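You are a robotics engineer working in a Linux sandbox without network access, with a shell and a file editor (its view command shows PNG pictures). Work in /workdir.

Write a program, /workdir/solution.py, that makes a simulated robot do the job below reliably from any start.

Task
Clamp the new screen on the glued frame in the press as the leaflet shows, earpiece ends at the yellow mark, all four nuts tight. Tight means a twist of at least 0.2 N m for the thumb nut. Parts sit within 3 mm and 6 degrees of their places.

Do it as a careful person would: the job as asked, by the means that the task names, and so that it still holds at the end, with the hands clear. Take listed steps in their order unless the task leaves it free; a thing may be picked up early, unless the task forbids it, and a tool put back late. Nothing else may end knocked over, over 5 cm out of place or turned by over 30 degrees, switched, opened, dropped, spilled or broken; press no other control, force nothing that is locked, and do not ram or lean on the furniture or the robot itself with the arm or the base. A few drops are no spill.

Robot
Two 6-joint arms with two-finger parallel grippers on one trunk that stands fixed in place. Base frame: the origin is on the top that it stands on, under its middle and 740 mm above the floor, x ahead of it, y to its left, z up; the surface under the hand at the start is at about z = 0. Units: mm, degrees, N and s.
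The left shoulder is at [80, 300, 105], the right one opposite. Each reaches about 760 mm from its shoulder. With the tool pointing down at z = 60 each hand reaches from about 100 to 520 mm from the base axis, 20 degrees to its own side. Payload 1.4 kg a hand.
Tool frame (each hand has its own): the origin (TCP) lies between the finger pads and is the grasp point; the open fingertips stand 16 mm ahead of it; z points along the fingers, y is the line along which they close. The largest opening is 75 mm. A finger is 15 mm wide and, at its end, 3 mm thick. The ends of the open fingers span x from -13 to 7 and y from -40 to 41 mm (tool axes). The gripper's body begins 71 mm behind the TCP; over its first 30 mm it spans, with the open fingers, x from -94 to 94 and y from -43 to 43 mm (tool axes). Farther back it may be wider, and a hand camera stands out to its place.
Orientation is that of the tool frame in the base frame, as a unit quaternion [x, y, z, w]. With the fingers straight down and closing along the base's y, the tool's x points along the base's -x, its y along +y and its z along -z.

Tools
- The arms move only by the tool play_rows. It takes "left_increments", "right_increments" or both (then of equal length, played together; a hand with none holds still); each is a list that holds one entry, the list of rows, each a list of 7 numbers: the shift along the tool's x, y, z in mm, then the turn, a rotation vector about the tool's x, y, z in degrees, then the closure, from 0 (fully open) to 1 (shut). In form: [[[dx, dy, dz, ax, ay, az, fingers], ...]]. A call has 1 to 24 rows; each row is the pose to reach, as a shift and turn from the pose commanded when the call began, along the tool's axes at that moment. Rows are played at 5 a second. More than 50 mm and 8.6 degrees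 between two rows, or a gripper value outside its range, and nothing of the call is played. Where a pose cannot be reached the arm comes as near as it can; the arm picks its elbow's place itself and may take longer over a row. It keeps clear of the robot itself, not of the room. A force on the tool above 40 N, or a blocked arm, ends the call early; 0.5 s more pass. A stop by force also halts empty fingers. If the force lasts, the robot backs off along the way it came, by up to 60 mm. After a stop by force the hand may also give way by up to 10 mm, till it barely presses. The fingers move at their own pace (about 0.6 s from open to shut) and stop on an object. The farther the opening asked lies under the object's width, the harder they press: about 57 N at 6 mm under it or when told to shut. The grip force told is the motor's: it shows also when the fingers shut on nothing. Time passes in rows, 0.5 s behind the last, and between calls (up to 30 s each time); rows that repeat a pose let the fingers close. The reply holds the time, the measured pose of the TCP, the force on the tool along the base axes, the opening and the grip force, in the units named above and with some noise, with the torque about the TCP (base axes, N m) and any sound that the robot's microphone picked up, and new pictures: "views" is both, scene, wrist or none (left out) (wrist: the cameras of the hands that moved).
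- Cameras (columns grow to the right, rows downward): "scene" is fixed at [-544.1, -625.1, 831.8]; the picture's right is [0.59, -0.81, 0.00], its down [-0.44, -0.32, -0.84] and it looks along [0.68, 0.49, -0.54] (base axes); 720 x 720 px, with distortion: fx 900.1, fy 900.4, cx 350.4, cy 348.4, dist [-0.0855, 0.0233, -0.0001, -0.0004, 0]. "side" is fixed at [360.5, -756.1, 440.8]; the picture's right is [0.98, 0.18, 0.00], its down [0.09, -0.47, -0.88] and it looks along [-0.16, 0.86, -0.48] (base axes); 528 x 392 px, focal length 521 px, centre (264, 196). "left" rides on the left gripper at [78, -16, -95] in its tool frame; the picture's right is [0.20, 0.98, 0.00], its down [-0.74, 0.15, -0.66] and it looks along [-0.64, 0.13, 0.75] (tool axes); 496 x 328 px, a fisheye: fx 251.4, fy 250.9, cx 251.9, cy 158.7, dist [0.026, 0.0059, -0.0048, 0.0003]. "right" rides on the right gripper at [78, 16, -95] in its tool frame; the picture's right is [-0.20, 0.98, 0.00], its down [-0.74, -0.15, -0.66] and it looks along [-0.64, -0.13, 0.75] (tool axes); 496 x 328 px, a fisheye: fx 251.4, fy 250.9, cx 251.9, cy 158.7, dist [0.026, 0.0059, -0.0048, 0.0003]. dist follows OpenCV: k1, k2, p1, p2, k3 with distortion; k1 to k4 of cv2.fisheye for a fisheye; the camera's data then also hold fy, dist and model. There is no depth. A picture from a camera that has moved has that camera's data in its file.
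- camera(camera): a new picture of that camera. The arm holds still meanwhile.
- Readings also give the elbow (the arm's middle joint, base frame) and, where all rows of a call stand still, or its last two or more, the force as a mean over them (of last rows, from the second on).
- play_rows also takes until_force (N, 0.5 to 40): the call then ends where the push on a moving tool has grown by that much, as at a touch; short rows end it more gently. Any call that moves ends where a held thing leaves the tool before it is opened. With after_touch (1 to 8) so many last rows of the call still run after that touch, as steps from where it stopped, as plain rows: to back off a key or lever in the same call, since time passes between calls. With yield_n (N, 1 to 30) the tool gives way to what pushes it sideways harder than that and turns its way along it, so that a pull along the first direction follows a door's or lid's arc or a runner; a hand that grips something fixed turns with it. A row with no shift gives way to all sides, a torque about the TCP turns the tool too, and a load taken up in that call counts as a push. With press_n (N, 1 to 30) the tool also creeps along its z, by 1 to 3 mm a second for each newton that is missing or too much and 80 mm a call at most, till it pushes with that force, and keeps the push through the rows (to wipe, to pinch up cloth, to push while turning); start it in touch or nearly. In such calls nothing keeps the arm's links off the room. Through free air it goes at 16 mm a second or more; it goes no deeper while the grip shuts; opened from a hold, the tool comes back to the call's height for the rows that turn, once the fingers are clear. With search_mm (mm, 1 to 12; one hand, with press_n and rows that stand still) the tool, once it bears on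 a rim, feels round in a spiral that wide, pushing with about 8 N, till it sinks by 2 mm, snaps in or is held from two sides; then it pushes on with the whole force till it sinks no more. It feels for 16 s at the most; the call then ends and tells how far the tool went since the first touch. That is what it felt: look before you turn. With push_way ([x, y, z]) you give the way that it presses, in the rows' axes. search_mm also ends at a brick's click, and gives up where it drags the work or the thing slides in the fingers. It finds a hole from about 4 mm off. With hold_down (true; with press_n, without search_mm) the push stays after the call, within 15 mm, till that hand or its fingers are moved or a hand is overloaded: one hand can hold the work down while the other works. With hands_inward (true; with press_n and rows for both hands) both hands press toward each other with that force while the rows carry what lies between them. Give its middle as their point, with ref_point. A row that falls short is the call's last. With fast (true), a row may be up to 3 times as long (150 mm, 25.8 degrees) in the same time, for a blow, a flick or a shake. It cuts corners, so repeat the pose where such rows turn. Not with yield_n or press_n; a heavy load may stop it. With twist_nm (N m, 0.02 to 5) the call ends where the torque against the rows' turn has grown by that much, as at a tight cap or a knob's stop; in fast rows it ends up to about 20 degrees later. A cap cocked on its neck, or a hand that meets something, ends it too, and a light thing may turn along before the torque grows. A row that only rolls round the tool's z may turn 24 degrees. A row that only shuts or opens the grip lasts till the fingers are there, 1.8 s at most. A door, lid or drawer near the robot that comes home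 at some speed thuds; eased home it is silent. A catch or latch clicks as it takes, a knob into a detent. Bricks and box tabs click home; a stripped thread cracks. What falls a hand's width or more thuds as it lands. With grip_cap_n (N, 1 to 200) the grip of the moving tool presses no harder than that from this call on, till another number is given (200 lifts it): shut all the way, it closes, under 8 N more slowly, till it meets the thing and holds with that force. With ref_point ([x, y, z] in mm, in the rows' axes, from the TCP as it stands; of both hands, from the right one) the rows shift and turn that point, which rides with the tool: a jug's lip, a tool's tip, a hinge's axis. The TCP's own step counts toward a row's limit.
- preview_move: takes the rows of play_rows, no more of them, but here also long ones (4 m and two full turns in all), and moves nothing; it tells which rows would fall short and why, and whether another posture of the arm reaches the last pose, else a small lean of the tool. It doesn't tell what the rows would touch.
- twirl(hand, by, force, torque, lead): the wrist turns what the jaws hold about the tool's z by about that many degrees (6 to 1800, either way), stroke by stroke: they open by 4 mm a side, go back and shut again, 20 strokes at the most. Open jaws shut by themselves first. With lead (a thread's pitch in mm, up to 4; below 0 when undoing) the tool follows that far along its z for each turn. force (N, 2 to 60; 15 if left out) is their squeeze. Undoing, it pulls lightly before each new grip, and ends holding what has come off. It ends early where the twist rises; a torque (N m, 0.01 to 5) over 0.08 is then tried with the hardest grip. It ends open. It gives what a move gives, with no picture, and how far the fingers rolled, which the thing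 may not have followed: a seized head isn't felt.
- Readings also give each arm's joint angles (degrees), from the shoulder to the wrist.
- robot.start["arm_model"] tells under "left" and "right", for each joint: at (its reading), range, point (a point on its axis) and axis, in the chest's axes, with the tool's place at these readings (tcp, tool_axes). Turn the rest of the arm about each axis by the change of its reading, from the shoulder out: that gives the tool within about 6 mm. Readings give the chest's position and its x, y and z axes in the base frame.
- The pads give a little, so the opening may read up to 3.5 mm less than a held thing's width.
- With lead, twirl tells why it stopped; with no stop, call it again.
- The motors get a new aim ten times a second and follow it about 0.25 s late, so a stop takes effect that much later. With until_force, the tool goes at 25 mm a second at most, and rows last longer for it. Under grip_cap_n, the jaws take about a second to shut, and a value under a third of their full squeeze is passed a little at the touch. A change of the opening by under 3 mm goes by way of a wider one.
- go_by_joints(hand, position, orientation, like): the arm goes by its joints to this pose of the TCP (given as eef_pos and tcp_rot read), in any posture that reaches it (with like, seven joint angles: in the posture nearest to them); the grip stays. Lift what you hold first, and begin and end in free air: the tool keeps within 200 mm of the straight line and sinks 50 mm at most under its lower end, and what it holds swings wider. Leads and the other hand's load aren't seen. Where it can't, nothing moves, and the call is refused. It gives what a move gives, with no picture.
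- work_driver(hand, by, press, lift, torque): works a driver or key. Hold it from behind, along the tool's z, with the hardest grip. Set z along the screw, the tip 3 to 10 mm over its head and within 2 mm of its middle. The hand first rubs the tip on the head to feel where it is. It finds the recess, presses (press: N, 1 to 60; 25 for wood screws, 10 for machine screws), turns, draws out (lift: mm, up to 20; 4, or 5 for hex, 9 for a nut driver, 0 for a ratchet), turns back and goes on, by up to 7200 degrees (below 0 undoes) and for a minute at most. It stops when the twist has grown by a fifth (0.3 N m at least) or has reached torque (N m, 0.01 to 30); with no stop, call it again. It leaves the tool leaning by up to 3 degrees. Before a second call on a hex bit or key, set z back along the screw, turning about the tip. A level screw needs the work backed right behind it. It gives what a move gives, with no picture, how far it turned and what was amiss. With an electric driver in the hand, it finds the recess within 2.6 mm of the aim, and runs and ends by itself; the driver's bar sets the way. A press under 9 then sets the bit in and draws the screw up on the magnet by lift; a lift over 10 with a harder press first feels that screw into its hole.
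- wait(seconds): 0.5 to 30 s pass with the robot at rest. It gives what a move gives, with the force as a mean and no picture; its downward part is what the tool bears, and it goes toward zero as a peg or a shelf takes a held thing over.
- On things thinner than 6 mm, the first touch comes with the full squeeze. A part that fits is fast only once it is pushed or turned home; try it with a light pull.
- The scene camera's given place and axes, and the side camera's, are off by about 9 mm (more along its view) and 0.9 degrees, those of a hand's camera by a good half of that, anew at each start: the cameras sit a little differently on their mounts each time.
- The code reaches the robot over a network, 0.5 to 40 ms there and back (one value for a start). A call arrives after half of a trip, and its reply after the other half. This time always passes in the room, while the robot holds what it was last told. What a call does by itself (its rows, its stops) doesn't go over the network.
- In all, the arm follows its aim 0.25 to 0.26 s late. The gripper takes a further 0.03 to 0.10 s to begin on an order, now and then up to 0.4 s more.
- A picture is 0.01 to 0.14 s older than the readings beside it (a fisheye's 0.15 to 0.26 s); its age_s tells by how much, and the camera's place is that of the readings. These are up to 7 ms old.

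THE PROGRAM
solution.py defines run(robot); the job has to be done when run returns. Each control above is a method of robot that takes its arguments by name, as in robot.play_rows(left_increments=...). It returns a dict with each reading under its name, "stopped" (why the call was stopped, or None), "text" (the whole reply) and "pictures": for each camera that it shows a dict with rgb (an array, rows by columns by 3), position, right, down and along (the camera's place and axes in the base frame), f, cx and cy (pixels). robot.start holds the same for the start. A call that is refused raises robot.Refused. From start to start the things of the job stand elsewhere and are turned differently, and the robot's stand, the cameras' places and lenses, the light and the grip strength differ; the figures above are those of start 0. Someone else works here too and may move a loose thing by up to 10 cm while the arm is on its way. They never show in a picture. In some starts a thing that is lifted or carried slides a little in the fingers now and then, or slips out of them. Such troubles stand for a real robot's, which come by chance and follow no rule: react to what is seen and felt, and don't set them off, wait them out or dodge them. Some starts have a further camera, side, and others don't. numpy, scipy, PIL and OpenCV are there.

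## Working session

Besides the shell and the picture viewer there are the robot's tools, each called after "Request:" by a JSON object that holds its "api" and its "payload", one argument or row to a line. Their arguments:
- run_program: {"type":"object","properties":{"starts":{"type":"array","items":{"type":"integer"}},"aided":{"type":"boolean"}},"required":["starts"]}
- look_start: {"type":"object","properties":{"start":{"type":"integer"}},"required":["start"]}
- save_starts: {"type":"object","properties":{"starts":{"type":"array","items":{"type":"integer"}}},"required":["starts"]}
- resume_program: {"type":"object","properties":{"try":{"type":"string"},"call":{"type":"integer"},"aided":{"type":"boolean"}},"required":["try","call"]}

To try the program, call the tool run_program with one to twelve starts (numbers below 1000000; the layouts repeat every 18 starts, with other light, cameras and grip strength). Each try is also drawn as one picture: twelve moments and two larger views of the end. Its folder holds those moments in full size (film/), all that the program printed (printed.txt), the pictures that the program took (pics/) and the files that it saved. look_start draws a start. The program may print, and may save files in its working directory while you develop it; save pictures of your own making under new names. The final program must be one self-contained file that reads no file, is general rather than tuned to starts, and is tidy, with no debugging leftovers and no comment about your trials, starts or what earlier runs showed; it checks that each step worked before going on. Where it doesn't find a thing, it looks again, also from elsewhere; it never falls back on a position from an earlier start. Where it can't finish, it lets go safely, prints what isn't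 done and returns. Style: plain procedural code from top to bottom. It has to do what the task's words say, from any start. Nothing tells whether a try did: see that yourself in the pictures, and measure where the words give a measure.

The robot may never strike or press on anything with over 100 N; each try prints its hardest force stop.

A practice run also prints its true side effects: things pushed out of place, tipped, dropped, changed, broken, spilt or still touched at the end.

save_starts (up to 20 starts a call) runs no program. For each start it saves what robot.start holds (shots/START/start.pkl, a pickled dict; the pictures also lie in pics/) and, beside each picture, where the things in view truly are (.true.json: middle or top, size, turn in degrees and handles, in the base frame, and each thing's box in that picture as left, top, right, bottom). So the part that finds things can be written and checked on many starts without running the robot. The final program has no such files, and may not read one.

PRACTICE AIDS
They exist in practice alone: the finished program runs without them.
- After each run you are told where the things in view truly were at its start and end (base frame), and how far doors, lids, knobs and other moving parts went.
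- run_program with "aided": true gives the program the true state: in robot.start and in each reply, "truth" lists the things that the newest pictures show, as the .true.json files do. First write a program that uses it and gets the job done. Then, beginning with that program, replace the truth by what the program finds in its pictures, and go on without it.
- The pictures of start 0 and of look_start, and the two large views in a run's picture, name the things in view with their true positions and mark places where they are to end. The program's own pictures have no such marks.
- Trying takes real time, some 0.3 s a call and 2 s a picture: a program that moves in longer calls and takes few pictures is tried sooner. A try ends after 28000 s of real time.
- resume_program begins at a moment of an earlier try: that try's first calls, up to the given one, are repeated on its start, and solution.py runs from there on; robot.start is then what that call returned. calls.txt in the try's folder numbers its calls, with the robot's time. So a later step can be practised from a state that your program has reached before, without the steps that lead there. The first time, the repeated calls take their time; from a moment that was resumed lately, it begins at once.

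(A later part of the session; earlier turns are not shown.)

```bash
cd /workdir && wc -l src/*.py && cat src/h_job.py src/z_main.py
```

```text
   179 src/a_geometry.py
   407 src/b_vision.py
    99 src/c_motion.py
   350 src/d_parts.py
   311 src/e_planning.py
   507 src/f_handling.py
   111 src/g_nuts.py
   136 src/h_job.py
    16 src/y_debug.py
    18 src/z_main.py
  2134 total


# ---------------------------------------------------------------- the job

SURVEY = [(45, 0, 95, 80, 10, -50), (35, 5, 95, 75, 20, -65), (25, 10, 90, 75, 25, -60), (20, -5, 100, 70, 0, -55),
          (-5, 15, 85, 75, 30, -80), (-5, 0, 95, 75, 20, -90), (-20, -5, 100, 75, 5, -95), (-10, 5, 90, 65, 0, 20),
          (-40, 15, 75, 70, 0, 0), (-70, 5, 95, 80, -20, 70)]
READY = (10, 5, 90, 65, 0, 0)


def survey_postures(arm, round_number):
    """Where an arm looks from; each round a little differently."""
    change = np.array([7, 2, -4, 0, 8, 15]) * np.sin(round_number * np.array([2.0, 1.1, 1.1, 0, 4.0, 5.0]))
    return [mirrored(arm, posture + change) for posture in SURVEY]


def prepare(robot):
    """Calibrate the hand cameras and the arms, and find the press, the leaflet and the parts."""
    take_readings(robot.start)
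    views = []
    for arm in ARMS:
        restart_rows(robot, arm, mirrored(arm, READY))
        glide(robot, arm, backward(arm, shift(380, 400 * arm.side, 260) @ pointing(25 * arm.side, 60)))
        fingers = [look(robot, arm)]
        set_jaws(robot, arm, 25)
        arm.mount = calibrate_mount(arm, fingers + [look(robot, arm)]).pose
        for round_number in range(3):
            own = []
            for posture in survey_postures(arm, round_number):
                glide(robot, arm, posture, closure=0)
                own.append(look(robot, arm))
            glide(robot, arm, mirrored(arm, READY), mirrored(arm, PARKED))
            if calibrate_arm(arm, own):
                break
        else:
            raise Setback('the press is not to be seen')
        views += own
    find_leaflet(views)
    find_parts(views)


def next_kind():
    """The first kind of part, in the order of the leaflet, that is not all in the press; None if there is none."""
    return next((kind for kind in KINDS if free_goals(kind)), None)


def survey(robot, round_number):
    """Look the whole table over again, and the press for parts that went in after all."""
    views, kind = [], next_kind()
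    park(robot, ARMS)
    for arm in ARMS:
        for posture in survey_postures(arm, round_number):
            glide(robot, arm, posture, closure=0)
            views.append(observe(robot, arm))
            views[-1].heights = None
        glide(robot, arm, mirrored(arm, READY), mirrored(arm, PARKED))
    for goal in free_goals(kind) if kind else []:
        if sits_at(kind, goal, views_of(goal[:3, 3], views, 3), False):
            TABLE.placed.append(Record(kind=kind, pose=goal, turns=0.0))
    find_parts(views)


def choose(parts):
    """The plan for the part to be moved next. One that lies on its side goes first, while it has the choice of places."""
    lying = cheapest(plan_move(part, ARMS) for part in parts if abs(part.pose[2, 2]) < 0.5)
    if lying and lying.cost < 24:
        return lying
    first = cheapest(plan_direct(part, ARMS, obstacle_maps(part)) for part in parts)
    return plan_move(first.part, ARMS) if first else cheapest(plan_move(part, ARMS) for part in parts)


def install(robot, kind):
    """Move one part of this kind a step nearer to its place: into the press, or to where it is easier to take."""
    parts = [part for part in TABLE.loose if part.kind is kind]
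    plan = choose(parts)
    if not plan:
        for part in parts:
            inspect(robot, part)
        plan = choose(parts)
    awkward = not plan or plan.cost > 20
    if awkward and kind.round and any(rake(robot, part) for part in parts):
        return
    push = cheapest(plan_shove(part, ARMS) for part in parts) if awkward else None
    if push and cheapest([plan, push]) is push:
        note('shove', kind.name, push.arm.name, push.part.pose[:3, 3], push.way * push.length, push.cost)  #D
        return shove(robot, push)
    if not plan:
        TABLE.mistaken += parts
        raise Setback(f'no {kind.name} is within reach' if parts else f'no {kind.name} is to be seen')
    note(kind.name, plan.arm.name, plan.pose[:3, 3], plan.pose[2, 2], plan.direct, plan.cost)  #D
    plan = take(robot, plan)
    if plan:
        (place if plan.direct else set_down)(robot, plan.arm)


def free_hands(robot):
    """Lift the hands out of the work, set down what they still hold, and park them."""
    for arm in ARMS:
        if np.abs(arm.command - mirrored(arm, PARKED)).max() < 0.01:
            continue
        arm.droop = np.zeros(6)
        if not (arm.held and grips(arm, arm.held.kind)):
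            arm.held = None
            set_jaws(robot, arm, arm.opening + 8)
        withdraw(robot, arm)
        if arm.held:
            observe(robot, arm)
            set_down(robot, arm)
        park(robot, [arm])


def assemble(robot):
    """Work through the leaflet; after each setback free the hands and look afresh. Tells whether all is done."""
    steps, setbacks, upset, rounds = [], [], False, 0
    while steps.count(len(TABLE.placed)) < 40 and setbacks.count(len(TABLE.placed)) < 7 and rounds < 10:
        steps.append(len(TABLE.placed))
        checkpoint(robot)  #D
        kind = next_kind()
        try:
            if upset:
                free_hands(robot)
                if kind:
                    survey(robot, len(setbacks))
                upset = False
            elif kind:
                install(robot, kind)
            elif tighten(robot):
                return True
            else:
                rounds += 1
        except (Setback, robot.Refused, np.linalg.LinAlgError) as problem:
            print(f'Setback: {problem}.')
            note('SETBACK', problem)  #D
            setbacks.append(len(TABLE.placed))
            upset = True
    return False


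def run(robot):
    robot = Counted(robot); log('start', truth=robot.start.get('truth'))  #D
    try:
        if 'STATE' in globals(): restore(STATE); take_readings(robot.start); return assemble(robot)  #D
        prepare(robot)
    except (Setback, robot.Refused) as problem:
        print(f'Nothing is done: {problem}.')
        return
    done = assemble(robot)
    for _ in range(3):
        with suppress(Setback, robot.Refused):
            free_hands(robot)
    missing = [f'{len(free_goals(kind))} x {kind.name}' for kind in KINDS if free_goals(kind)]
    if missing:
        print(f"Not in the press: {', '.join(missing)}.")
    print('The screen is clamped and all four nuts are tight.' if done else 'The nuts are not all tight.')
```

```bash
cd /workdir && cat src/c_motion.py src/g_nuts.py
```

```text
# ---------------------------------------------------------------- moving

ARMS = [new_arm('left', 1), new_arm('right', -1)]


def take_readings(reply):
    for arm in ARMS:
        pose = shift(reply[arm.name + '_eef_pos'])
        pose[:3, :3] = Rotation.from_quat(reply[arm.name + '_tcp_rot']).as_matrix()
        arm.joints = backward(arm, pose)
        arm.opening = reply[arm.name + '_gripper_width']
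        arm.force = np.array(reply[arm.name + '_ft_force'], float)
        arm.torque = np.array(reply[arm.name + '_ft_torque'], float)
    arm.time = reply['t']  #D
    return reply


def restart_rows(robot, arm, joints):
    """Go to these joint angles by an absolute move, so that the pose from which rows count is known."""
    joints = np.clip(joints, JOINT_LOW + 0.02, JOINT_HIGH - 0.02)
    pose = forward(arm, joints)
    take_readings(robot.go_by_joints(hand=arm.name, position=pose[:3, 3].tolist(),
                                     orientation=Rotation.from_matrix(pose[:3, :3]).as_quat().tolist()))
    arm.command = joints


def rows_for(arm, postures):
    steps = step_between(forward(arm, arm.command), forward(arm, postures))
    return np.column_stack([steps[:, :3], np.degrees(steps[:, 3:]), np.full(len(steps), arm.closure)])


def within_reach(robot, arm, postures):
    """Whether the robot finds that the arm can go through these postures."""
    rows = rows_for(arm, postures)
    for earlier, turning in zip(rows[:, 3:6], rows[1:, 3:6]):   # a preview wants a turn to count on beyond 180 degrees
        if np.linalg.norm(turning - earlier) > 180:
            turning -= 360 * unit(turning)
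    text = robot.preview_move(**{arm.name + '_increments': [rows.tolist()]})['text']
    if 'fall short' in text: note('  preview', text[11:150].replace('would fall short', '').replace('(1 is at the shoulder)', ''))  #D
    return 'fall short' not in text


def play(robot, arm, postures, closure=None, may_stop=False, **options):
    """Command these postures, as a rule one a row, and give the reply. Raises Setback where the robot stops early."""
    postures = np.clip(postures, JOINT_LOW + 0.005, JOINT_HIGH - 0.005)
    postures = np.vstack([between(arm, start, end, 49) for start, end in zip([arm.command, *postures], postures)])
    if closure is not None:
        arm.closure = closure
    for first in range(0, len(postures), 24):
        rows = rows_for(arm, postures[first:first + 24])
        reply = take_readings(robot.play_rows(**{arm.name + '_increments': [rows.tolist()]}, **options))
        arm.command = postures[first:first + 24][-1]
        log('play', h=arm.name, cmd=arm.command, q=arm.joints, F=arm.force, M=arm.torque, w=arm.opening, t=reply['t'], text=reply['text'], truth=reply.get('truth'), T=true_pose(arm, arm.joints))  #D
        if reply['stopped'] or 'out of reach' in reply['text']:
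            note('  stop:', reply['stopped'], [l[:170] for l in reply['text'].splitlines() if 'reach' in l or 'sound' in l or 'hear' in l])  #D
            arm.command = arm.joints
            with suppress(robot.Refused):
                restart_rows(robot, arm, arm.joints + arm.droop)
            if may_stop and reply['stopped']:
                break
            shun(arm, true_pose(arm, postures[-1]), 2)
            raise Setback(f"the {arm.name} arm did not get through: {reply['stopped'] or 'out of reach'}")
    return reply


def shun(arm, pose, price):
    """Make the planning avoid this pose of an arm's tool, and those like it."""
    arm.shunned.append((pose, price))


def between(arm, start, end, stride):
    """Postures that lead from one posture to another in rows of at most stride mm, with an easy start and end."""
    for count in range(1, 200):
        share = np.arange(count + 1) / count
        postures = start + (end - start) * (share - 0.6 * np.sin(2 * np.pi * share) / (2 * np.pi))[:, None]
        poses = forward(arm, postures)
        steps = step_between(poses[:-1], poses[1:])
        if np.linalg.norm(steps[:, :3], axis=1).max() < stride and np.linalg.norm(steps[:, 3:], axis=1).max() < 0.142:
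            return postures[1:]


def glide(robot, arm, *stations, stride=40.0, closure=None):
    """Move through these postures by the joints."""
    legs = [between(arm, start, end, stride) for start, end in zip((arm.command,) + stations, stations)]
    play(robot, arm, np.vstack(legs), closure)


def look(robot, arm):
    """A picture from the arm's camera, taken at rest."""
    picture = play(robot, arm, [arm.command], views='wrist')['pictures'][arm.name]
    log('pic', h=arm.name, q=arm.joints, w=arm.opening, pic={k: v for k, v in picture.items() if k != 'rgb'}, cam=true_pose(arm, arm.joints) @ arm.mount, mount=arm.mount, balance=arm.balance, held=arm.held and (arm.held.kind.name, arm.held.pose), state=snapshot(), sig=picture['rgb'][100, 100:140].copy())  #D
    return make_view(arm, picture)


def mirrored(arm, degrees):
    """A posture of the left arm, or its mirror image for the right one."""
    return np.radians(degrees) * [arm.side, 1, 1, 1, arm.side, arm.side]


# ---------------------------------------------------------------- the nuts

NUT_TRAVEL = 5.6     # turns, and mm, from where a nut takes its thread to where it meets the spacer
NUT_OPENING = 42.0
TIGHT = 0.42         # N m as read; of this the wrist's own friction is up to 0.1


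def swing(robot, arm, middle, grasp, start, end, **options):
    """Turn the tool about the vertical through a point, from one heading to another."""
    line = joints_for(arm, shift(middle) @ turn('z', np.linspace(start, end, int(abs(end - start) / 0.13) + 2)) @ grasp)
    return play(robot, arm, line[1:] + arm.droop + FRICTION_LAG * np.tanh(np.diff(line, axis=0) / 0.002), **options)


def stroke_costs(arm, middle, grasp, headings, maps):
    poses = shift(middle) @ turn('z', headings) @ grasp
    return np.where(joint_room(joints_for(arm, poses)) > 3, pose_costs(arm, poses, NUT_OPENING, maps, 20), np.inf)


def thread_on(robot, arm, seat):
    """Turn the held nut, resting on the tip of its stud, on to the thread, and try it with a light pull."""
    grasp, middle, start = inverse(in_hand(arm.held)), seat[:3, 3], heading_of(seat)
    headings = start - np.radians(np.arange(0, 240, 4))
    blocked = np.append(stroke_costs(arm, middle + 4 * UP, grasp, headings, obstacle_maps()) > 14, True)
    end = headings[np.argmax(blocked[1:])]
    nut, arm.held = arm.held, None   # should the arm stop now, the nut is to stay on its stud
    swing(robot, arm, middle + UP, grasp, start, end)
    height = (tool_pose(arm) @ in_hand(nut))[2, 3]
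    line, lead = line_to(arm, shift(*middle[:2], height + 6) @ turn('z', end) @ grasp, 2.0)
    play(robot, arm, line + lead)
    arm.held, nut.turns = nut, (start - end) / (2 * np.pi)
    note('  threaded', np.degrees(start - end), height, held_pose(arm)[2, 3] - height, arm.force, arm.opening)  #D
    if held_pose(arm)[2, 3] < height + 1.6 and height < middle[2] + NUT_TRAVEL:
        return True
    if slide(robot, arm, shift(middle + 13 * UP) @ turn('z', end) @ grasp, 3.0)[2] > 5:
        return True
    swing(robot, arm, middle + 13 * UP, grasp, end, start)
    return False


def plan_strokes(nut):
    """The arm, the grasp and the first and last heading of the longest stroke that can be made on a nut."""
    maps, middle, strokes = obstacle_maps(nut), nut.pose[:3, 3], []
    for arm, tilt in product(ARMS, (8, 15, 22, 29, 36)):
        grasp, outward = pinch(0, tilt, NUT.half, -3), middle - foot_of(arm)[:3, 3]
        headings = np.arctan2(outward[1], outward[0]) + np.radians(np.arange(180, -181, -4))
        usable = stroke_costs(arm, middle, grasp, headings, maps) < 7
        for run in np.split(np.arange(len(headings)), np.flatnonzero(np.diff(usable)) + 1):
            if usable[run[0]] and len(run) > 8:
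                at_hand = np.abs(arm.command - mirrored(arm, PARKED)).max() > 0.01
                strokes.append((len(run) + 15 * at_hand - abs(tilt - 15) / 3, arm, grasp, *headings[run[[0, -1]]]))
    if not strokes:
        raise Setback('neither hand can turn one of the nuts')
    return max(strokes, key=lambda stroke: stroke[0])[1:]


def screw(robot, arm, middle, grasp, start, end):
    """Turn a gripped nut clockwise toward a heading: briskly while it runs free, else in small steps till it is tight.

    Gives the heading that was reached, and whether the nut is tight.
    """
    heading, torques = start, []
    while heading > end + 0.01:
        if len(torques) >= 2 and max(torques[-2:]) < 0.15:
            stopped = swing(robot, arm, middle, grasp, heading, end, twist_nm=0.12, may_stop=True)['stopped']
            turned = heading_of(turn('z', -(heading + end) / 2) @ tool_pose(arm) @ inverse(grasp))
            heading, torques = (heading + end) / 2 + turned if stopped else end, []
        else:
            step = 0.1 if torques and 0.15 < torques[-1] < TIGHT - 0.1 else 0.05
            swing(robot, arm, middle, grasp, heading, heading - step)
            heading, torques = heading - step, torques + [arm.torque[2]]
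        note('    screw', np.degrees(start - heading), arm.torque[2], np.degrees(arm.command - arm.joints)[5], arm.force, arm.opening)  #D
        if torques and (torques[-1] > TIGHT + 0.15 or sum(torques[-3:]) > 3 * TIGHT):   # a single reading is noisy
            return heading, True
    return heading, False


def run_down(robot, nut, turns):
    """Turn a nut, stroke by stroke, till it has made so many turns in all or is tight. Tells whether it is tight."""
    def middle():
        return nut.pose[:3, 3] + max(0, NUT_TRAVEL - nut.turns) * UP

    arm, grasp, start, end = plan_strokes(nut)
    note('nut', arm.name, nut.pose[:2, 3], nut.turns, turns, np.degrees(start - end), np.degrees(np.arccos(-grasp[2, 2])))  #D
    if not hover(robot, arm, shift(middle()) @ turn('z', start) @ grasp, closure_for(NUT_OPENING)):
        raise Setback('the hand cannot get at one of the nuts')
    observe(robot, arm)
    while True:
        slide(robot, arm, shift(middle()) @ turn('z', start) @ grasp)
        set_jaws(robot, arm, 0)
        if not grips(arm, NUT):
            TABLE.placed.remove(nut)
            raise Setback('one of the nuts is not on its stud')
        heading, tight = screw(robot, arm, middle(), grasp, start, max(end, start - 2 * np.pi * max(turns - nut.turns, 0.04)))
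        nut.turns += (start - heading) / (2 * np.pi)
        set_jaws(robot, arm, NUT_OPENING)
        if tight or nut.turns > turns - 0.1:
            withdraw(robot, arm, 30)
            return tight
        swing(robot, arm, middle(), grasp, heading, start)


def tighten(robot):
    """One round over the nuts, crosswise, so that the bars come down evenly. Tells whether all were tight as found."""
    nuts = [part for goal in NUT.goals for part in TABLE.placed if part.pose is goal]
    turns = max(NUT_TRAVEL - 0.6, min(nut.turns for nut in nuts) + 0.6)
    before = [nut.turns for nut in nuts]
    tight = [run_down(robot, nut, turns) for nut in nuts]
    note('round', tight, np.array([nut.turns for nut in nuts]))  #D
    return all(tight) and max(nut.turns - earlier for nut, earlier in zip(nuts, before)) < 25 / 360
```

```bash
cd /workdir && cat src/f_handling.py | sed -n 1,300p
```

```text
# ---------------------------------------------------------------- getting about

PARKED = (45, 0, 95, 80, 0, 0)
WIGGLE = np.outer([1.6, -1.4, 1.2, -1, 0.8, -0.6, 0.3, 0], [1, 1, -1, 1, 1, 1] * FRICTION_LAG)


def closure_for(width):
    return float(np.clip(1 - width / 75, 0, 1))


def tool_pose(arm):
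    return true_pose(arm, arm.joints)


def raised(arm, joints, rise):
    """A posture with the tool that much higher, leaning or moved outward where the arm cannot keep it as it is."""
    pose = shift(rise * UP) @ true_pose(arm, joints)
    outward = unit((pose[:3, 3] - foot_of(arm)[:3, 3]) * [1, 1, 0])
    leans, shifts = (a.ravel() for a in np.meshgrid(np.radians(np.arange(40)), np.linspace(0, min(max(rise - 20, 0), 40), 5)))
    options = joints_for(arm, shift(np.outer(shifts, outward)) @ pose
                         @ twist(np.outer(leans, [0, 0, 0, *pose[:3, :3].T @ np.cross(outward, UP)])))
    merit = np.minimum(joint_room(options), 2) - 8 * leans + (rise > 20) * 0.1 * np.minimum(elbow_room(arm, options, arm.opening), 10) - 0.02 * shifts
    return np.clip(options[np.argmax(merit)], JOINT_LOW + 0.02, JOINT_HIGH - 0.02)


def travel(robot, arm, target, closure=None, onward=()):
    """Go to a posture by the lowest way that is clear of everything.

    Gives False, without moving, where the robot finds that the arm cannot get there and through the onward postures.
    """
    heights = widened(obstacle_maps()[-1], 12)
    points, droop, ways = gripper_points(arm.opening, arm), np.zeros(6), []
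    if arm.held:
        points, droop = np.vstack([points, solid(arm.held)]), arm.droop
    for tucked, rise in product((False, True), (0, 25, 50, 80, 120)):
        ends = [raised(arm, joints, rise) for joints in (arm.command - droop, target)]
        middle = [np.array([end[0], -0.1, 1.6, 1.35, end[4], end[5]]) for end in ends] if tucked else []
        stations = [ends[0], *middle, ends[1]]
        path = np.vstack([between(arm, start, end, 20) for start, end in zip(stations, stations[1:])])
        placed = apply(true_pose(arm, path), points)
        gap = (placed[..., 2] - height_at(heights, placed)).min()
        ways.append((max(0, 18 - gap) + 0.01 * rise + 2 * tucked, path, (stations if rise else middle) + [target]))
    ways.sort(key=lambda way: way[0])
    for cost, path, stations in ways:
        if cost < ways[0][0] + 8 and within_reach(robot, arm, np.vstack([path[::len(path) // 17 + 1], target, *onward])):
            note('  travel', arm.name, cost, len(stations))  #D
            glide(robot, arm, *np.add(stations, droop), stride=35.0, closure=closure)
            return True
    return False


def park(robot, arms):
    for arm in arms:
        parked = mirrored(arm, PARKED)
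        if np.abs(arm.command - parked).max() > 0.01 and not travel(robot, arm, parked):
            restart_rows(robot, arm, raised(arm, arm.joints, 100))
            restart_rows(robot, arm, parked)


def wiggle(arm, joints):
    """A dying wiggle, which works each joint to the middle of its friction; a small one near the robot's body."""
    return joints + WIGGLE * np.clip(elbow_room(arm, joints[None], arm.opening) / 8, 0.15, 1)


def way_down(arm, joints):
    """The postures that an arm goes through as it settles from above."""
    return np.vstack([raised(arm, joints, 20), wiggle(arm, joints + arm.droop)[:2]])


def hover(robot, arm, pose, closure=None):
    """Bring the hand over a pose, with the other one out of the way. False where it could not go down to the pose."""
    park(robot, [other for other in ARMS if other is not arm])
    if closure is not None and closure > arm.closure + 0.1:   # open fingers need more room beside the robot's body
        play(robot, arm, [arm.command] * 3, closure)
    joints = joints_for(arm, pose)
    arrived = travel(robot, arm, raised(arm, joints, HOVER), closure, way_down(arm, joints))
    if not arrived:
        shun(arm, pose, 12)
    return arrived


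def line_to(arm, pose, stride):
    """Commands that take the tool straight to a pose, and how far they must run ahead for the joints' friction."""
    start = tool_pose(arm)
    step = step_between(start, pose)
    count = int(max(np.linalg.norm(step[:3]) / stride, np.linalg.norm(step[3:]) / 0.08)) + 1
    line = joints_for(arm, start @ twist(np.outer(np.arange(1, count + 1) / count, step)))
    if joint_room(line[-1]) < -1.5 or line[-1, 2] < FOREARM_BEND + 0.05:
        raise Setback(f'the {arm.name} arm does not reach there')
    return line + arm.droop, np.clip(line[-1] - arm.joints, -FRICTION_LAG, FRICTION_LAG)


def slide(robot, arm, pose, stride=15.0):
    """Move straight to a pose and wiggle there; gives what is left of the way, along the axes of the press."""
    line, lead = line_to(arm, pose, stride)
    play(robot, arm, np.vstack([line[:-1] + lead, wiggle(arm, line[-1])]))
    return pose[:3, 3] - tool_pose(arm)[:3, 3]


def settle(robot, arm, pose, within):
    """Come to rest at a pose in free air, and learn how far the joints droop there, with the load that they bear."""
    for _ in range(3):
        miss = slide(robot, arm, pose)
        if np.linalg.norm(miss) > (25 if arm.held else 9) or miss[2] < -9:
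            shun(arm, pose, 2)
            raise Setback(f'something is in the way of the {arm.name} hand')
        lag = joints_for(arm, pose) - arm.joints
        if arm.held:
            arm.droop = np.clip(arm.droop + lag - 0.6 * np.clip(lag, -0.4 * FRICTION_LAG, 0.4 * FRICTION_LAG), -0.05, 0.05)
        else:
            arm.droop = np.clip(arm.droop + 0.4 * np.clip(lag, -FRICTION_LAG, FRICTION_LAG), -0.02, 0.02)
        note('  settle', miss, np.degrees(arm.droop))  #D
        if np.linalg.norm(miss) < within:
            break


def withdraw(robot, arm, rise=HOVER):
    line = np.array([raised(arm, arm.joints, height) for height in np.linspace(0, rise, int(rise / 10) + 2)[1:]])
    play(robot, arm, line + arm.droop + np.clip(line[-1] - arm.joints, -FRICTION_LAG, FRICTION_LAG))


def set_jaws(robot, arm, width):
    play(robot, arm, [arm.command] * 3, closure_for(width))


def grips(arm, kind):
    return arm.closure == 1 and abs(arm.opening + 1 - kind.width) < 3


# ---------------------------------------------------------------- close looks

def observe(robot, arm, of=None):
    """Look, and correct by it the arm's bearings and the pose of what the hand holds. of: a part to be fitted next."""
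    if arm.held and not grips(arm, arm.held.kind):
        raise Setback(f'the {arm.held.kind.name} has slipped from the fingers')
    view = look(robot, arm)
    view.heights = widened(table_map(), 1.5)
    if arm.held:
        fit_held(arm, view)
        blank_out(view, view.free, outline(apply(inverse(arm.mount), solid(arm.held)), np.zeros(3)), 4)
    take_bearings(view)
    note('  bearings', view.fit.matched, view.fit.sighted, arm.missed[:3], np.degrees(arm.missed[3:]))  #D
    view.heights = widened(table_map(of), 1.5) if of else view.heights
    return view


def behind_fingers(points, eye, opening):
    """Which of these points, in tool axes, a finger hides from the eye."""
    x, y, z = np.moveaxis(points[:, None] + unit(eye - points)[:, None] * np.arange(2, 70, 1.5)[:, None], -1, 0)
    inside = (z < 17) & (x < 6.5) & (x > np.interp(z, FINGER_DEPTH, FINGER_BACK) - 1)
    across = np.abs(y) - opening / 2
    return np.any(inside & (across > -0.3) & (across < np.interp(z, FINGER_DEPTH, FINGER_THICKNESS) + 1), 1)


def fit_held(arm, view):
    """Find how the part in the hand lies: it can have slid along the pads and turned about their axis."""
    part, pads = arm.held, shift(-2, 0, 10)
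    seat = inverse(pads) @ squared(part.kind, part.pose)

    def edges(view, transform):
        return [(apply(seat, points), directions @ seat[:3, :3].T, cue,
                 clear & ~behind_fingers(apply(arm.mount @ transform @ seat, points), arm.mount[:3, 3], arm.opening))
                for points, directions, cue, clear in part_edges(part.kind, view, transform @ seat)]

    def fitted(guess, spread, reaches):
        return fit_pose(guess, spread, [view], lambda view, poses: inverse(arm.mount) @ poses, edges, reaches, whole=True)

    if part.kind in LIGHT:   # the grasp tells their height better than the picture does
        fit = max((fitted(shift(x, 0, 0) @ pads, [2, 0.25, 0.1, 0.005, 0.002, 0.005], (3, 2, 2)) for x in (0, 2, -2)),
                  key=lambda fit: fit.score)
    else:
        fit = fitted(pads, [1, 0.25, 0.7, 0.005, 0.012, 0.005], (5, 3, 2, 2))
    slips = [(0, 0, 0), (0, 4, 0), (0, 0, 0.2), (0, 0, -0.2), (4, 0, 0), (-4, 0, 0)] + [(11, 0, 0), (-11, 0, 0)] * (not part.kind.round)
    slid = max((fitted(pads @ twist([x, 0, z, 0, angle, 0]), [3, 0.25, 3, 0.005, 0.12, 0.005], (10, 6, 4, 3, 2))
                for x, z, angle in slips), key=lambda fit: fit.score)
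    note('  held', fit.matched, fit.sighted, fit.score, step_between(pads, fit.pose) * [1, 1, 1, 57, 57, 57], 'slid', slid.score, step_between(pads, slid.pose) * [1, 1, 1, 57, 57, 57], 'SLID' * int(slid.score > max(fit.score + 0.15, 0.55) and slid.matched > 20))  #D
    if slid.score > max(fit.score + 0.15, 0.55) and slid.matched > 20:
        fit = slid
    if fit.share > 0.45:
        part.pose = fit.pose @ seat


def refit(robot, arm, part, views):
    """Add a look at a loose part to the views that there are of it, and correct its pose."""
    views.append(observe(robot, arm, part))
    fit = close_fit(part, views)
    note('  close fit', fit and (fit.pose[:3, 3] - part.pose[:3, 3]), fit and (round(fit.score, 2), round(fit.colour, 2), round(fit.pose[2, 2], 2)))  #D
    if not convincing(fit, floor_map(), 0.4):
        TABLE.mistaken.append(part)
        raise Setback(f'the {part.kind.name} is not where it was')
    part.pose = fit.pose


def inspect(robot, part):
    """Take a close look at a part for which there seems to be no grasp."""
    maps = obstacle_maps()
    poses = shift(part.pose[:3, 3] + 30 * UP) @ np.array([pointing(*way) for way in product(range(0, 360, 20), (0, 20, 40))])
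    costs = np.array([pose_costs(arm, poses, 75, maps, HOVER) for arm in ARMS])
    side, way = np.unravel_index(np.argmin(costs), costs.shape)
    if np.isfinite(costs.min()) and hover(robot, ARMS[side], poses[way], 0):
        refit(robot, ARMS[side], part, [])


# ---------------------------------------------------------------- taking and setting down

def take(robot, plan):
    """Look at a part from close by, plan anew by that look, grasp it and lift it. Gives the plan followed, or None."""
    arm, part, kind, views = plan.arm, plan.part, plan.part.kind, []
    while not views or np.abs(raised(arm, joints_for(arm, plan.pose @ plan.grasp), HOVER) - arm.joints).max() > 0.25:
        if len(views) > 3 or not hover(robot, arm, plan.pose @ plan.grasp, closure_for(plan.opening)):
            return None
        refit(robot, arm, part, views)
        allowance, plan = plan.cost + 3, plan_move(part, [arm])
        if not plan or plan.cost > allowance:
            return None
    tool = plan.pose @ plan.grasp
    if not within_reach(robot, arm, way_down(arm, joints_for(arm, tool))):
        return shun(arm, tool, 12)
    arm.closure = closure_for(plan.opening)
    slide(robot, arm, shift(20 * UP) @ tool)
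    settle(robot, arm, tool, 1.3)
    before = inverse(tool_pose(arm)) @ plan.pose
    set_jaws(robot, arm, 0)
    note('  grip', arm.opening, arm.force, plan.opening, 'tilt', np.degrees(np.arccos(min(1, -tool[2, 2]))), plan.direct, plan.cost)  #D
    if not grips(arm, kind):
        set_jaws(robot, arm, plan.opening)
        shun(arm, tool, 1)
        raise Setback(f'the fingers missed the {kind.name}')
    TABLE.loose.remove(part)
    arm.held = Record(kind=kind, pose=squared(kind, before), origin=plan.pose)
    lifted = true_pose(arm, raised(arm, arm.joints, HOVER))
    withdraw(robot, arm)
    if tool_pose(arm)[2, 3] < lifted[2, 3] - 6:   # it is heavy enough to bend the arm
        settle(robot, arm, lifted, 4.0)
    observe(robot, arm)
    return plan


def sweep(robot, plan):
    """Come down behind a part, push it along, and lift the hand again."""
    arm = plan.arm
    slide(robot, arm, shift(20 * UP) @ plan.start)
    settle(robot, arm, plan.start, 1.5)
    goal, beyond = shift((8 + plan.length) * plan.way) @ plan.start, 0.0
    for _ in range(3):   # the arm gives, so aim farther by what it fell short
        short = slide(robot, arm, shift(beyond * plan.way) @ goal, 4.0) @ plan.way - beyond
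        note('  shoved', short, beyond, arm.force)  #D
        if short < 4:
            break
        beyond += min(short, 20)
    slide(robot, arm, shift(-(short + 8) * plan.way) @ goal)
    withdraw(robot, arm)
    shun(arm, plan.start, 4)   # should the part need another push, then rather a different one
    plan.part.pose = shift(-short * plan.way) @ plan.pose


def shove(robot, plan):
    """Push a part along the table with the fingers, and look where it has got to."""
    arm, part = plan.arm, plan.part
    if hover(robot, arm, plan.start, 1):
        refit(robot, arm, part, [])
        plan = plan_shove(part, [arm])
        if plan and hover(robot, arm, plan.start):
            sweep(robot, plan)
            set_jaws(robot, arm, 25)
            refit(robot, arm, part, [])


def rake(robot, part):
    """Sweep a part that lies too near to the robot out with the end of a clamp bar. False where that is not possible."""
    picks = [cheapest(plan_direct(bar, [arm], obstacle_maps(bar)) for bar in TABLE.loose if bar.kind is BAR) for arm in ARMS]
    push = cheapest(plan_shove(part, [pick.arm], inverse(pick.grasp)) for pick in picks if pick)
    note('rake', part.kind.name, part.pose[:3, 3], push and (push.arm.name, push.way * push.length, push.cost))  #D
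    if not push or push.cost > 36:
        return False
    arm = push.arm
    inspect(robot, part)
    if take(robot, picks[ARMS.index(arm)]):
        push = plan_shove(part, [arm], arm.held.pose)
        if push and hover(robot, arm, push.start):
            observe(robot, arm)
            sweep(robot, push)
        set_down(robot, arm)
        inspect(robot, part)
    return True


def in_hand(part):
    """The pose of a held part in the tool's frame."""
    return shift(HELD_BIAS.get(part.kind, 0), 0, 0) @ part.pose


def held_pose(arm):
    return tool_pose(arm) @ in_hand(arm.held)


def holding_at(arm, pose, height):
    """The tool's pose that puts the held part so high over a pose."""
```

```bash
cd /workdir && cat src/f_handling.py | sed -n 300,520p
```

```text
    """The tool's pose that puts the held part so high over a pose."""
    return shift(np.multiply.outer(height, UP)) @ pose @ inverse(in_hand(arm.held))


def let_go(robot, arm, gap):
    """Take the load off a part that rests on something, open the fingers and draw them up."""
    if arm.held.kind not in LIGHT:
        play(robot, arm, [arm.joints])
    set_jaws(robot, arm, arm.held.kind.width + gap)
    arm.held, arm.droop = None, np.zeros(6)
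    withdraw(robot, arm)


def set_down(robot, arm):
    """Put the held part on a spare place or, for want of one, back where it was."""
    kind, maps = arm.held.kind, obstacle_maps()
    places = spare_places(kind, maps)
    for _ in range(4):
        cost, pose = best_rest(arm, kind, inverse(arm.held.pose), maps, places)
        pose = pose if np.isfinite(cost) else arm.held.origin
        note('  set down', cost, pose[:3, 3], pose[2, 2])  #D
        if hover(robot, arm, holding_at(arm, pose, 0)):
            break
    else:
        raise Setback(f'there is no place to set the {kind.name} down')
    observe(robot, arm)
    settle(robot, arm, holding_at(arm, pose, 20), 2.0)
    settle(robot, arm, holding_at(arm, pose, 6), 1.2)
    slide(robot, arm, holding_at(arm, pose, -1.5), 2.0)
    let_go(robot, arm, 12)
    TABLE.loose.append(Record(kind=kind, pose=pose))
    refit(robot, arm, TABLE.loose[-1], [])


# ---------------------------------------------------------------- putting a part in the press

POKE = np.array([7, 3, 1.5, 0, -2, -4, -6])
# The heights over its seat by which a flat part comes down. The fingertips that hold the screen must stay off the glue.
STAGES = {PAD: (28, 20, 15, 2.5), FRAME: (22, 14, 9, 3), SCREEN: (17, 10, 7), PLATE: (13, 5, -3)}


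def lower(robot, arm, seat, aim, heights, afresh=True):
    """Bring the held part down through these heights; afresh, it is first lifted a little to take up the joints' friction.

    The aim, the heights and the place that it gives, where the part came to rest, count from the seat.
    """
    above, *line = joints_for(arm, holding_at(arm, shift(aim) @ seat, np.append(heights[0] + 10, heights)))
    lead = FRICTION_LAG * np.sign(line[0] - above + 7e-4)   # a joint that hardly moves is always led the same way
    run_up = [raised(arm, arm.joints, 4) - lead, line[0] - 2 * lead, line[0] - lead] if afresh else []
    play(robot, arm, np.vstack([*run_up, line + lead]) + arm.droop)
    return held_pose(arm)[:3, 3] - seat[:3, 3]


def nestle(robot, arm, seat):
    """Bring a flat part down midway between the pegs, to where it is let go. False where it does not get there.

    The pegs are loose in their holes: a part that is forced or dropped past them, or lifted again, throws them out.
    """
    stages, aim, drift, aligned = STAGES[arm.held.kind], np.zeros(3), np.zeros(3), seat
    for _ in range(4):
        for rehearsal in range(8):   # in the air, till a stroke runs true
            off = lower(robot, arm, aligned, aim + drift, stages[0] + 6 + POKE) - aim - stages[0] * UP
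            askew = heading_of(inverse(seat) @ held_pose(arm))
            note('  rehearsed', off, drift, np.degrees(askew))  #D
            if not rehearsal:   # only now is the play in the joints taken up as it will be in the stroke
                observe(robot, arm)
            elif np.linalg.norm([*off * [1, 1, 0.25], 60 * askew]) < 0.45 + 0.05 * rehearsal:
                break
            share = 0.8 if rehearsal < 2 else 0.5
            drift, aligned = drift - share * np.clip(off, -3, 3), aligned @ turn('z', -share * askew)
        level = held_pose(arm)[:2, 2]
        for start, end in zip(stages, stages[1:]):
            landing = lower(robot, arm, aligned, aim + drift, np.linspace(start, end, int((start - end) / 2.5) + 2), afresh=False)
            lean = held_pose(arm)[:2, 2] - level
            note('  nestled', end, landing - aim - end * UP, arm.force, np.degrees(lean))  #D
            if end == stages[-1] and landing[2] < ENTRY[arm.held.kind] - 3:
                return True
            if landing[2] > end + 3 or np.linalg.norm(lean) > 0.012:   # it has caught on a peg, and leans away from that
                aim[:2] += np.clip(100 * lean, -1.2, 1.2)
                break
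        withdraw(robot, arm, 14)
    return False


def push_home(robot, arm, seat):
    """Push a part that has entered down to its seat. False where it stays well above it."""
    for depth in (2.5, 8):
        slide(robot, arm, holding_at(arm, seat, -depth), 4.0)
        height = held_pose(arm)[2, 3] - seat[2, 3]
        note('  pushed', height, arm.force)  #D
        if height < 1.8:
            break
    return height < (8 if arm.held.kind in (SPACER, BAR) else 3.5)   # these drop the rest of the way by themselves


def insert(robot, arm, seat, finish):
    """Feel for the hole or stud with short pokes, each where it most likely is after the misses so far.

    finish(robot, arm, seat) takes a part on from where it has entered, and tells whether that went well.
    """
    kind, entry, lean = arm.held.kind, ENTRY[arm.held.kind], tool_pose(arm)[:2, 2]
    spots = np.stack(np.meshgrid(*[np.arange(-7, 7.1, 0.2)] * 2, indexing='ij'), -1)
    chance = 1 / (1 + ((spots - (spots @ lean)[..., None] * lean) ** 2).sum(2) / 3) ** 3   # less sure along the lean
    drift, catch, misses = np.zeros(3), 0.7 if kind is PEG else 1.3, [-0.6]
    for attempt in range(20):
        aim = np.append(spots[np.unravel_index(np.argmax(cv2.GaussianBlur(chance, (0, 0), 3)), chance.shape)], 0)
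        if attempt % 5 == 0:
            if attempt:
                slide(robot, arm, holding_at(arm, seat, entry + 12))
            rehearsal = lower(robot, arm, seat, aim + drift, entry + 9 + POKE) - (entry + 3) * UP
            observe(robot, arm)
            drift += 0.8 * np.clip(aim - rehearsal, -3, 3)
            drift[2] = min(drift[2], -0.25 * attempt)
            note('  rehearsed', rehearsal)  #D
        landing = lower(robot, arm, seat, aim + drift, entry + POKE) - entry * UP
        note('  poke', aim, landing, drift, arm.force)  #D
        if landing[2] < (max(-2.1, np.median(misses) - 0.6) if kind is NUT else -2.1):
            if finish(robot, arm, shift(*landing[:2], 0) @ seat):
                return True
            slide(robot, arm, holding_at(arm, shift(*landing[:2], 0) @ seat, entry + 5), 5.0)
        drift[:2] += 0.6 * np.clip(aim - landing, -2, 2)[:2]
        misses.append(landing[2])
        chance *= 1 - 0.85 * np.exp(-(np.linalg.norm(spots - landing[:2], axis=2) / catch) ** 3)
    return False


def sits_at(kind, goal, views, unseen):
    """Whether the views show a part of this kind at a place in the press; unseen is the answer where that is hidden."""
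    expected = shift(0, 0, 5 * (kind is NUT)) @ goal   # a nut is at first only just on its thread
    fit = fit_part(kind, expected, [2, 2, 1.2, 0.03, 0.03, 0.03], views, (8, 6, 4, 3, 2))
    miss = step_between(expected, fit.pose)
    note('  sits', fit.pose[:3, 3] - goal[:3, 3], np.degrees(miss[3:]), fit.score, fit.sighted, fit.colour)  #D
    if fit.sighted < 20:
        return unseen
    shows = fit.score > 0.4 and fit.colour > 0.35 or kind.round and fit.score > 0.8
    return shows and np.abs(miss[:3]).max() < 3.2 and np.abs(miss[3:]).max() < 0.1


def pegs_askew(robot, arm):
    """Look at the pegs from two sides. Gives those that lean, each with how far its tip is off; raises where one is gone."""
    outward, views, askew = -foot_of(arm)[:2, 3], [], []
    for heading in np.arctan2(outward[1], outward[0]) + np.array([-0.6, 0.6]):
        if travel(robot, arm, joints_for(arm, turn('z', heading) @ shift(-15, 0, 115) @ pointing(0, 18)), 0):
            views.append(observe(robot, arm))
    for peg in [part for part in TABLE.placed if part.kind is PEG]:
        tip = peg_tip(peg, views)
        if tip is None:
            TABLE.placed.remove(peg)
        elif np.linalg.norm(tip) > 2.5:
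            askew.append((peg, tip))
    if free_goals(PEG):
        raise Setback('a stop peg has come out of its hole')
    return askew


def straighten(robot, peg, tip):
    """Set a peg that is jammed askew in its hole upright, by closing the fingers loosely round its tip."""
    maps = obstacle_maps(peg)
    poses = peg.pose @ shift(9 * UP) @ np.array([pinch(yaw, tilt, 3, 0) for yaw, tilt in product(range(0, 360, 10), (0, 12, 24))])
    costs = np.array([pose_costs(arm, poses, 34, maps, 20) - 10 * (poses[:, :2, 1] @ unit(tip[:2])) ** 2 for arm in ARMS])
    side, way = np.unravel_index(np.argmin(costs), costs.shape)
    arm, pose = ARMS[side], poses[way]
    note('straighten', peg.pose[:2, 3], tip, arm.name, costs.min(), pose[:3, 1])  #D
    if np.isfinite(costs.min()) and hover(robot, arm, pose, closure_for(34)):
        observe(robot, arm)
        slide(robot, arm, shift(20 * UP) @ pose)
        settle(robot, arm, pose, 1.0)
        for width in (10, 20):
            set_jaws(robot, arm, width)
        withdraw(robot, arm)


def check_pegs(robot, arm):
    """Make sure that a flat part has left all pegs standing in their holes."""
    for _ in range(3):
        askew = pegs_askew(robot, arm)
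        if not askew:
            return
        for peg, tip in askew:
            straighten(robot, peg, tip)
        park(robot, [other for other in ARMS if other is not arm])
    print('A stop peg may stand askew.')


def place(robot, arm):
    """Put the held part in the press, trying other places and postures where one fails."""
    kind = arm.held.kind
    for _ in range(4):
        cost, goal, seat = best_seat(arm, kind, inverse(arm.held.pose), obstacle_maps())
        note('  goal', goal[:3, 3], cost)  #D
        if cost > 16:
            break
        if not hover(robot, arm, holding_at(arm, seat, 0)):
            continue
        observe(robot, arm)
        if seat_costs(arm, kind, seat[None], inverse(arm.held.pose), obstacle_maps())[0] > cost + 8:
            continue
        settle(robot, arm, holding_at(arm, seat, ENTRY[kind] + 14), 2.0)
        if nestle(robot, arm, seat) if kind in FLAT else insert(robot, arm, seat, thread_on if kind is NUT else push_home):
            part = Record(kind=kind, pose=goal, turns=arm.held.turns if kind is NUT else 0)
            let_go(robot, arm, 7)
            if not sits_at(kind, goal, [observe(robot, arm)], True):
                raise Setback(f'the {kind.name} does not sit in its place')
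            TABLE.placed.append(part)
            return check_pegs(robot, arm) if kind in LIGHT else None
        withdraw(robot, arm, 30)
        shun(arm, holding_at(arm, seat, 0), 6)
    set_down(robot, arm)
```

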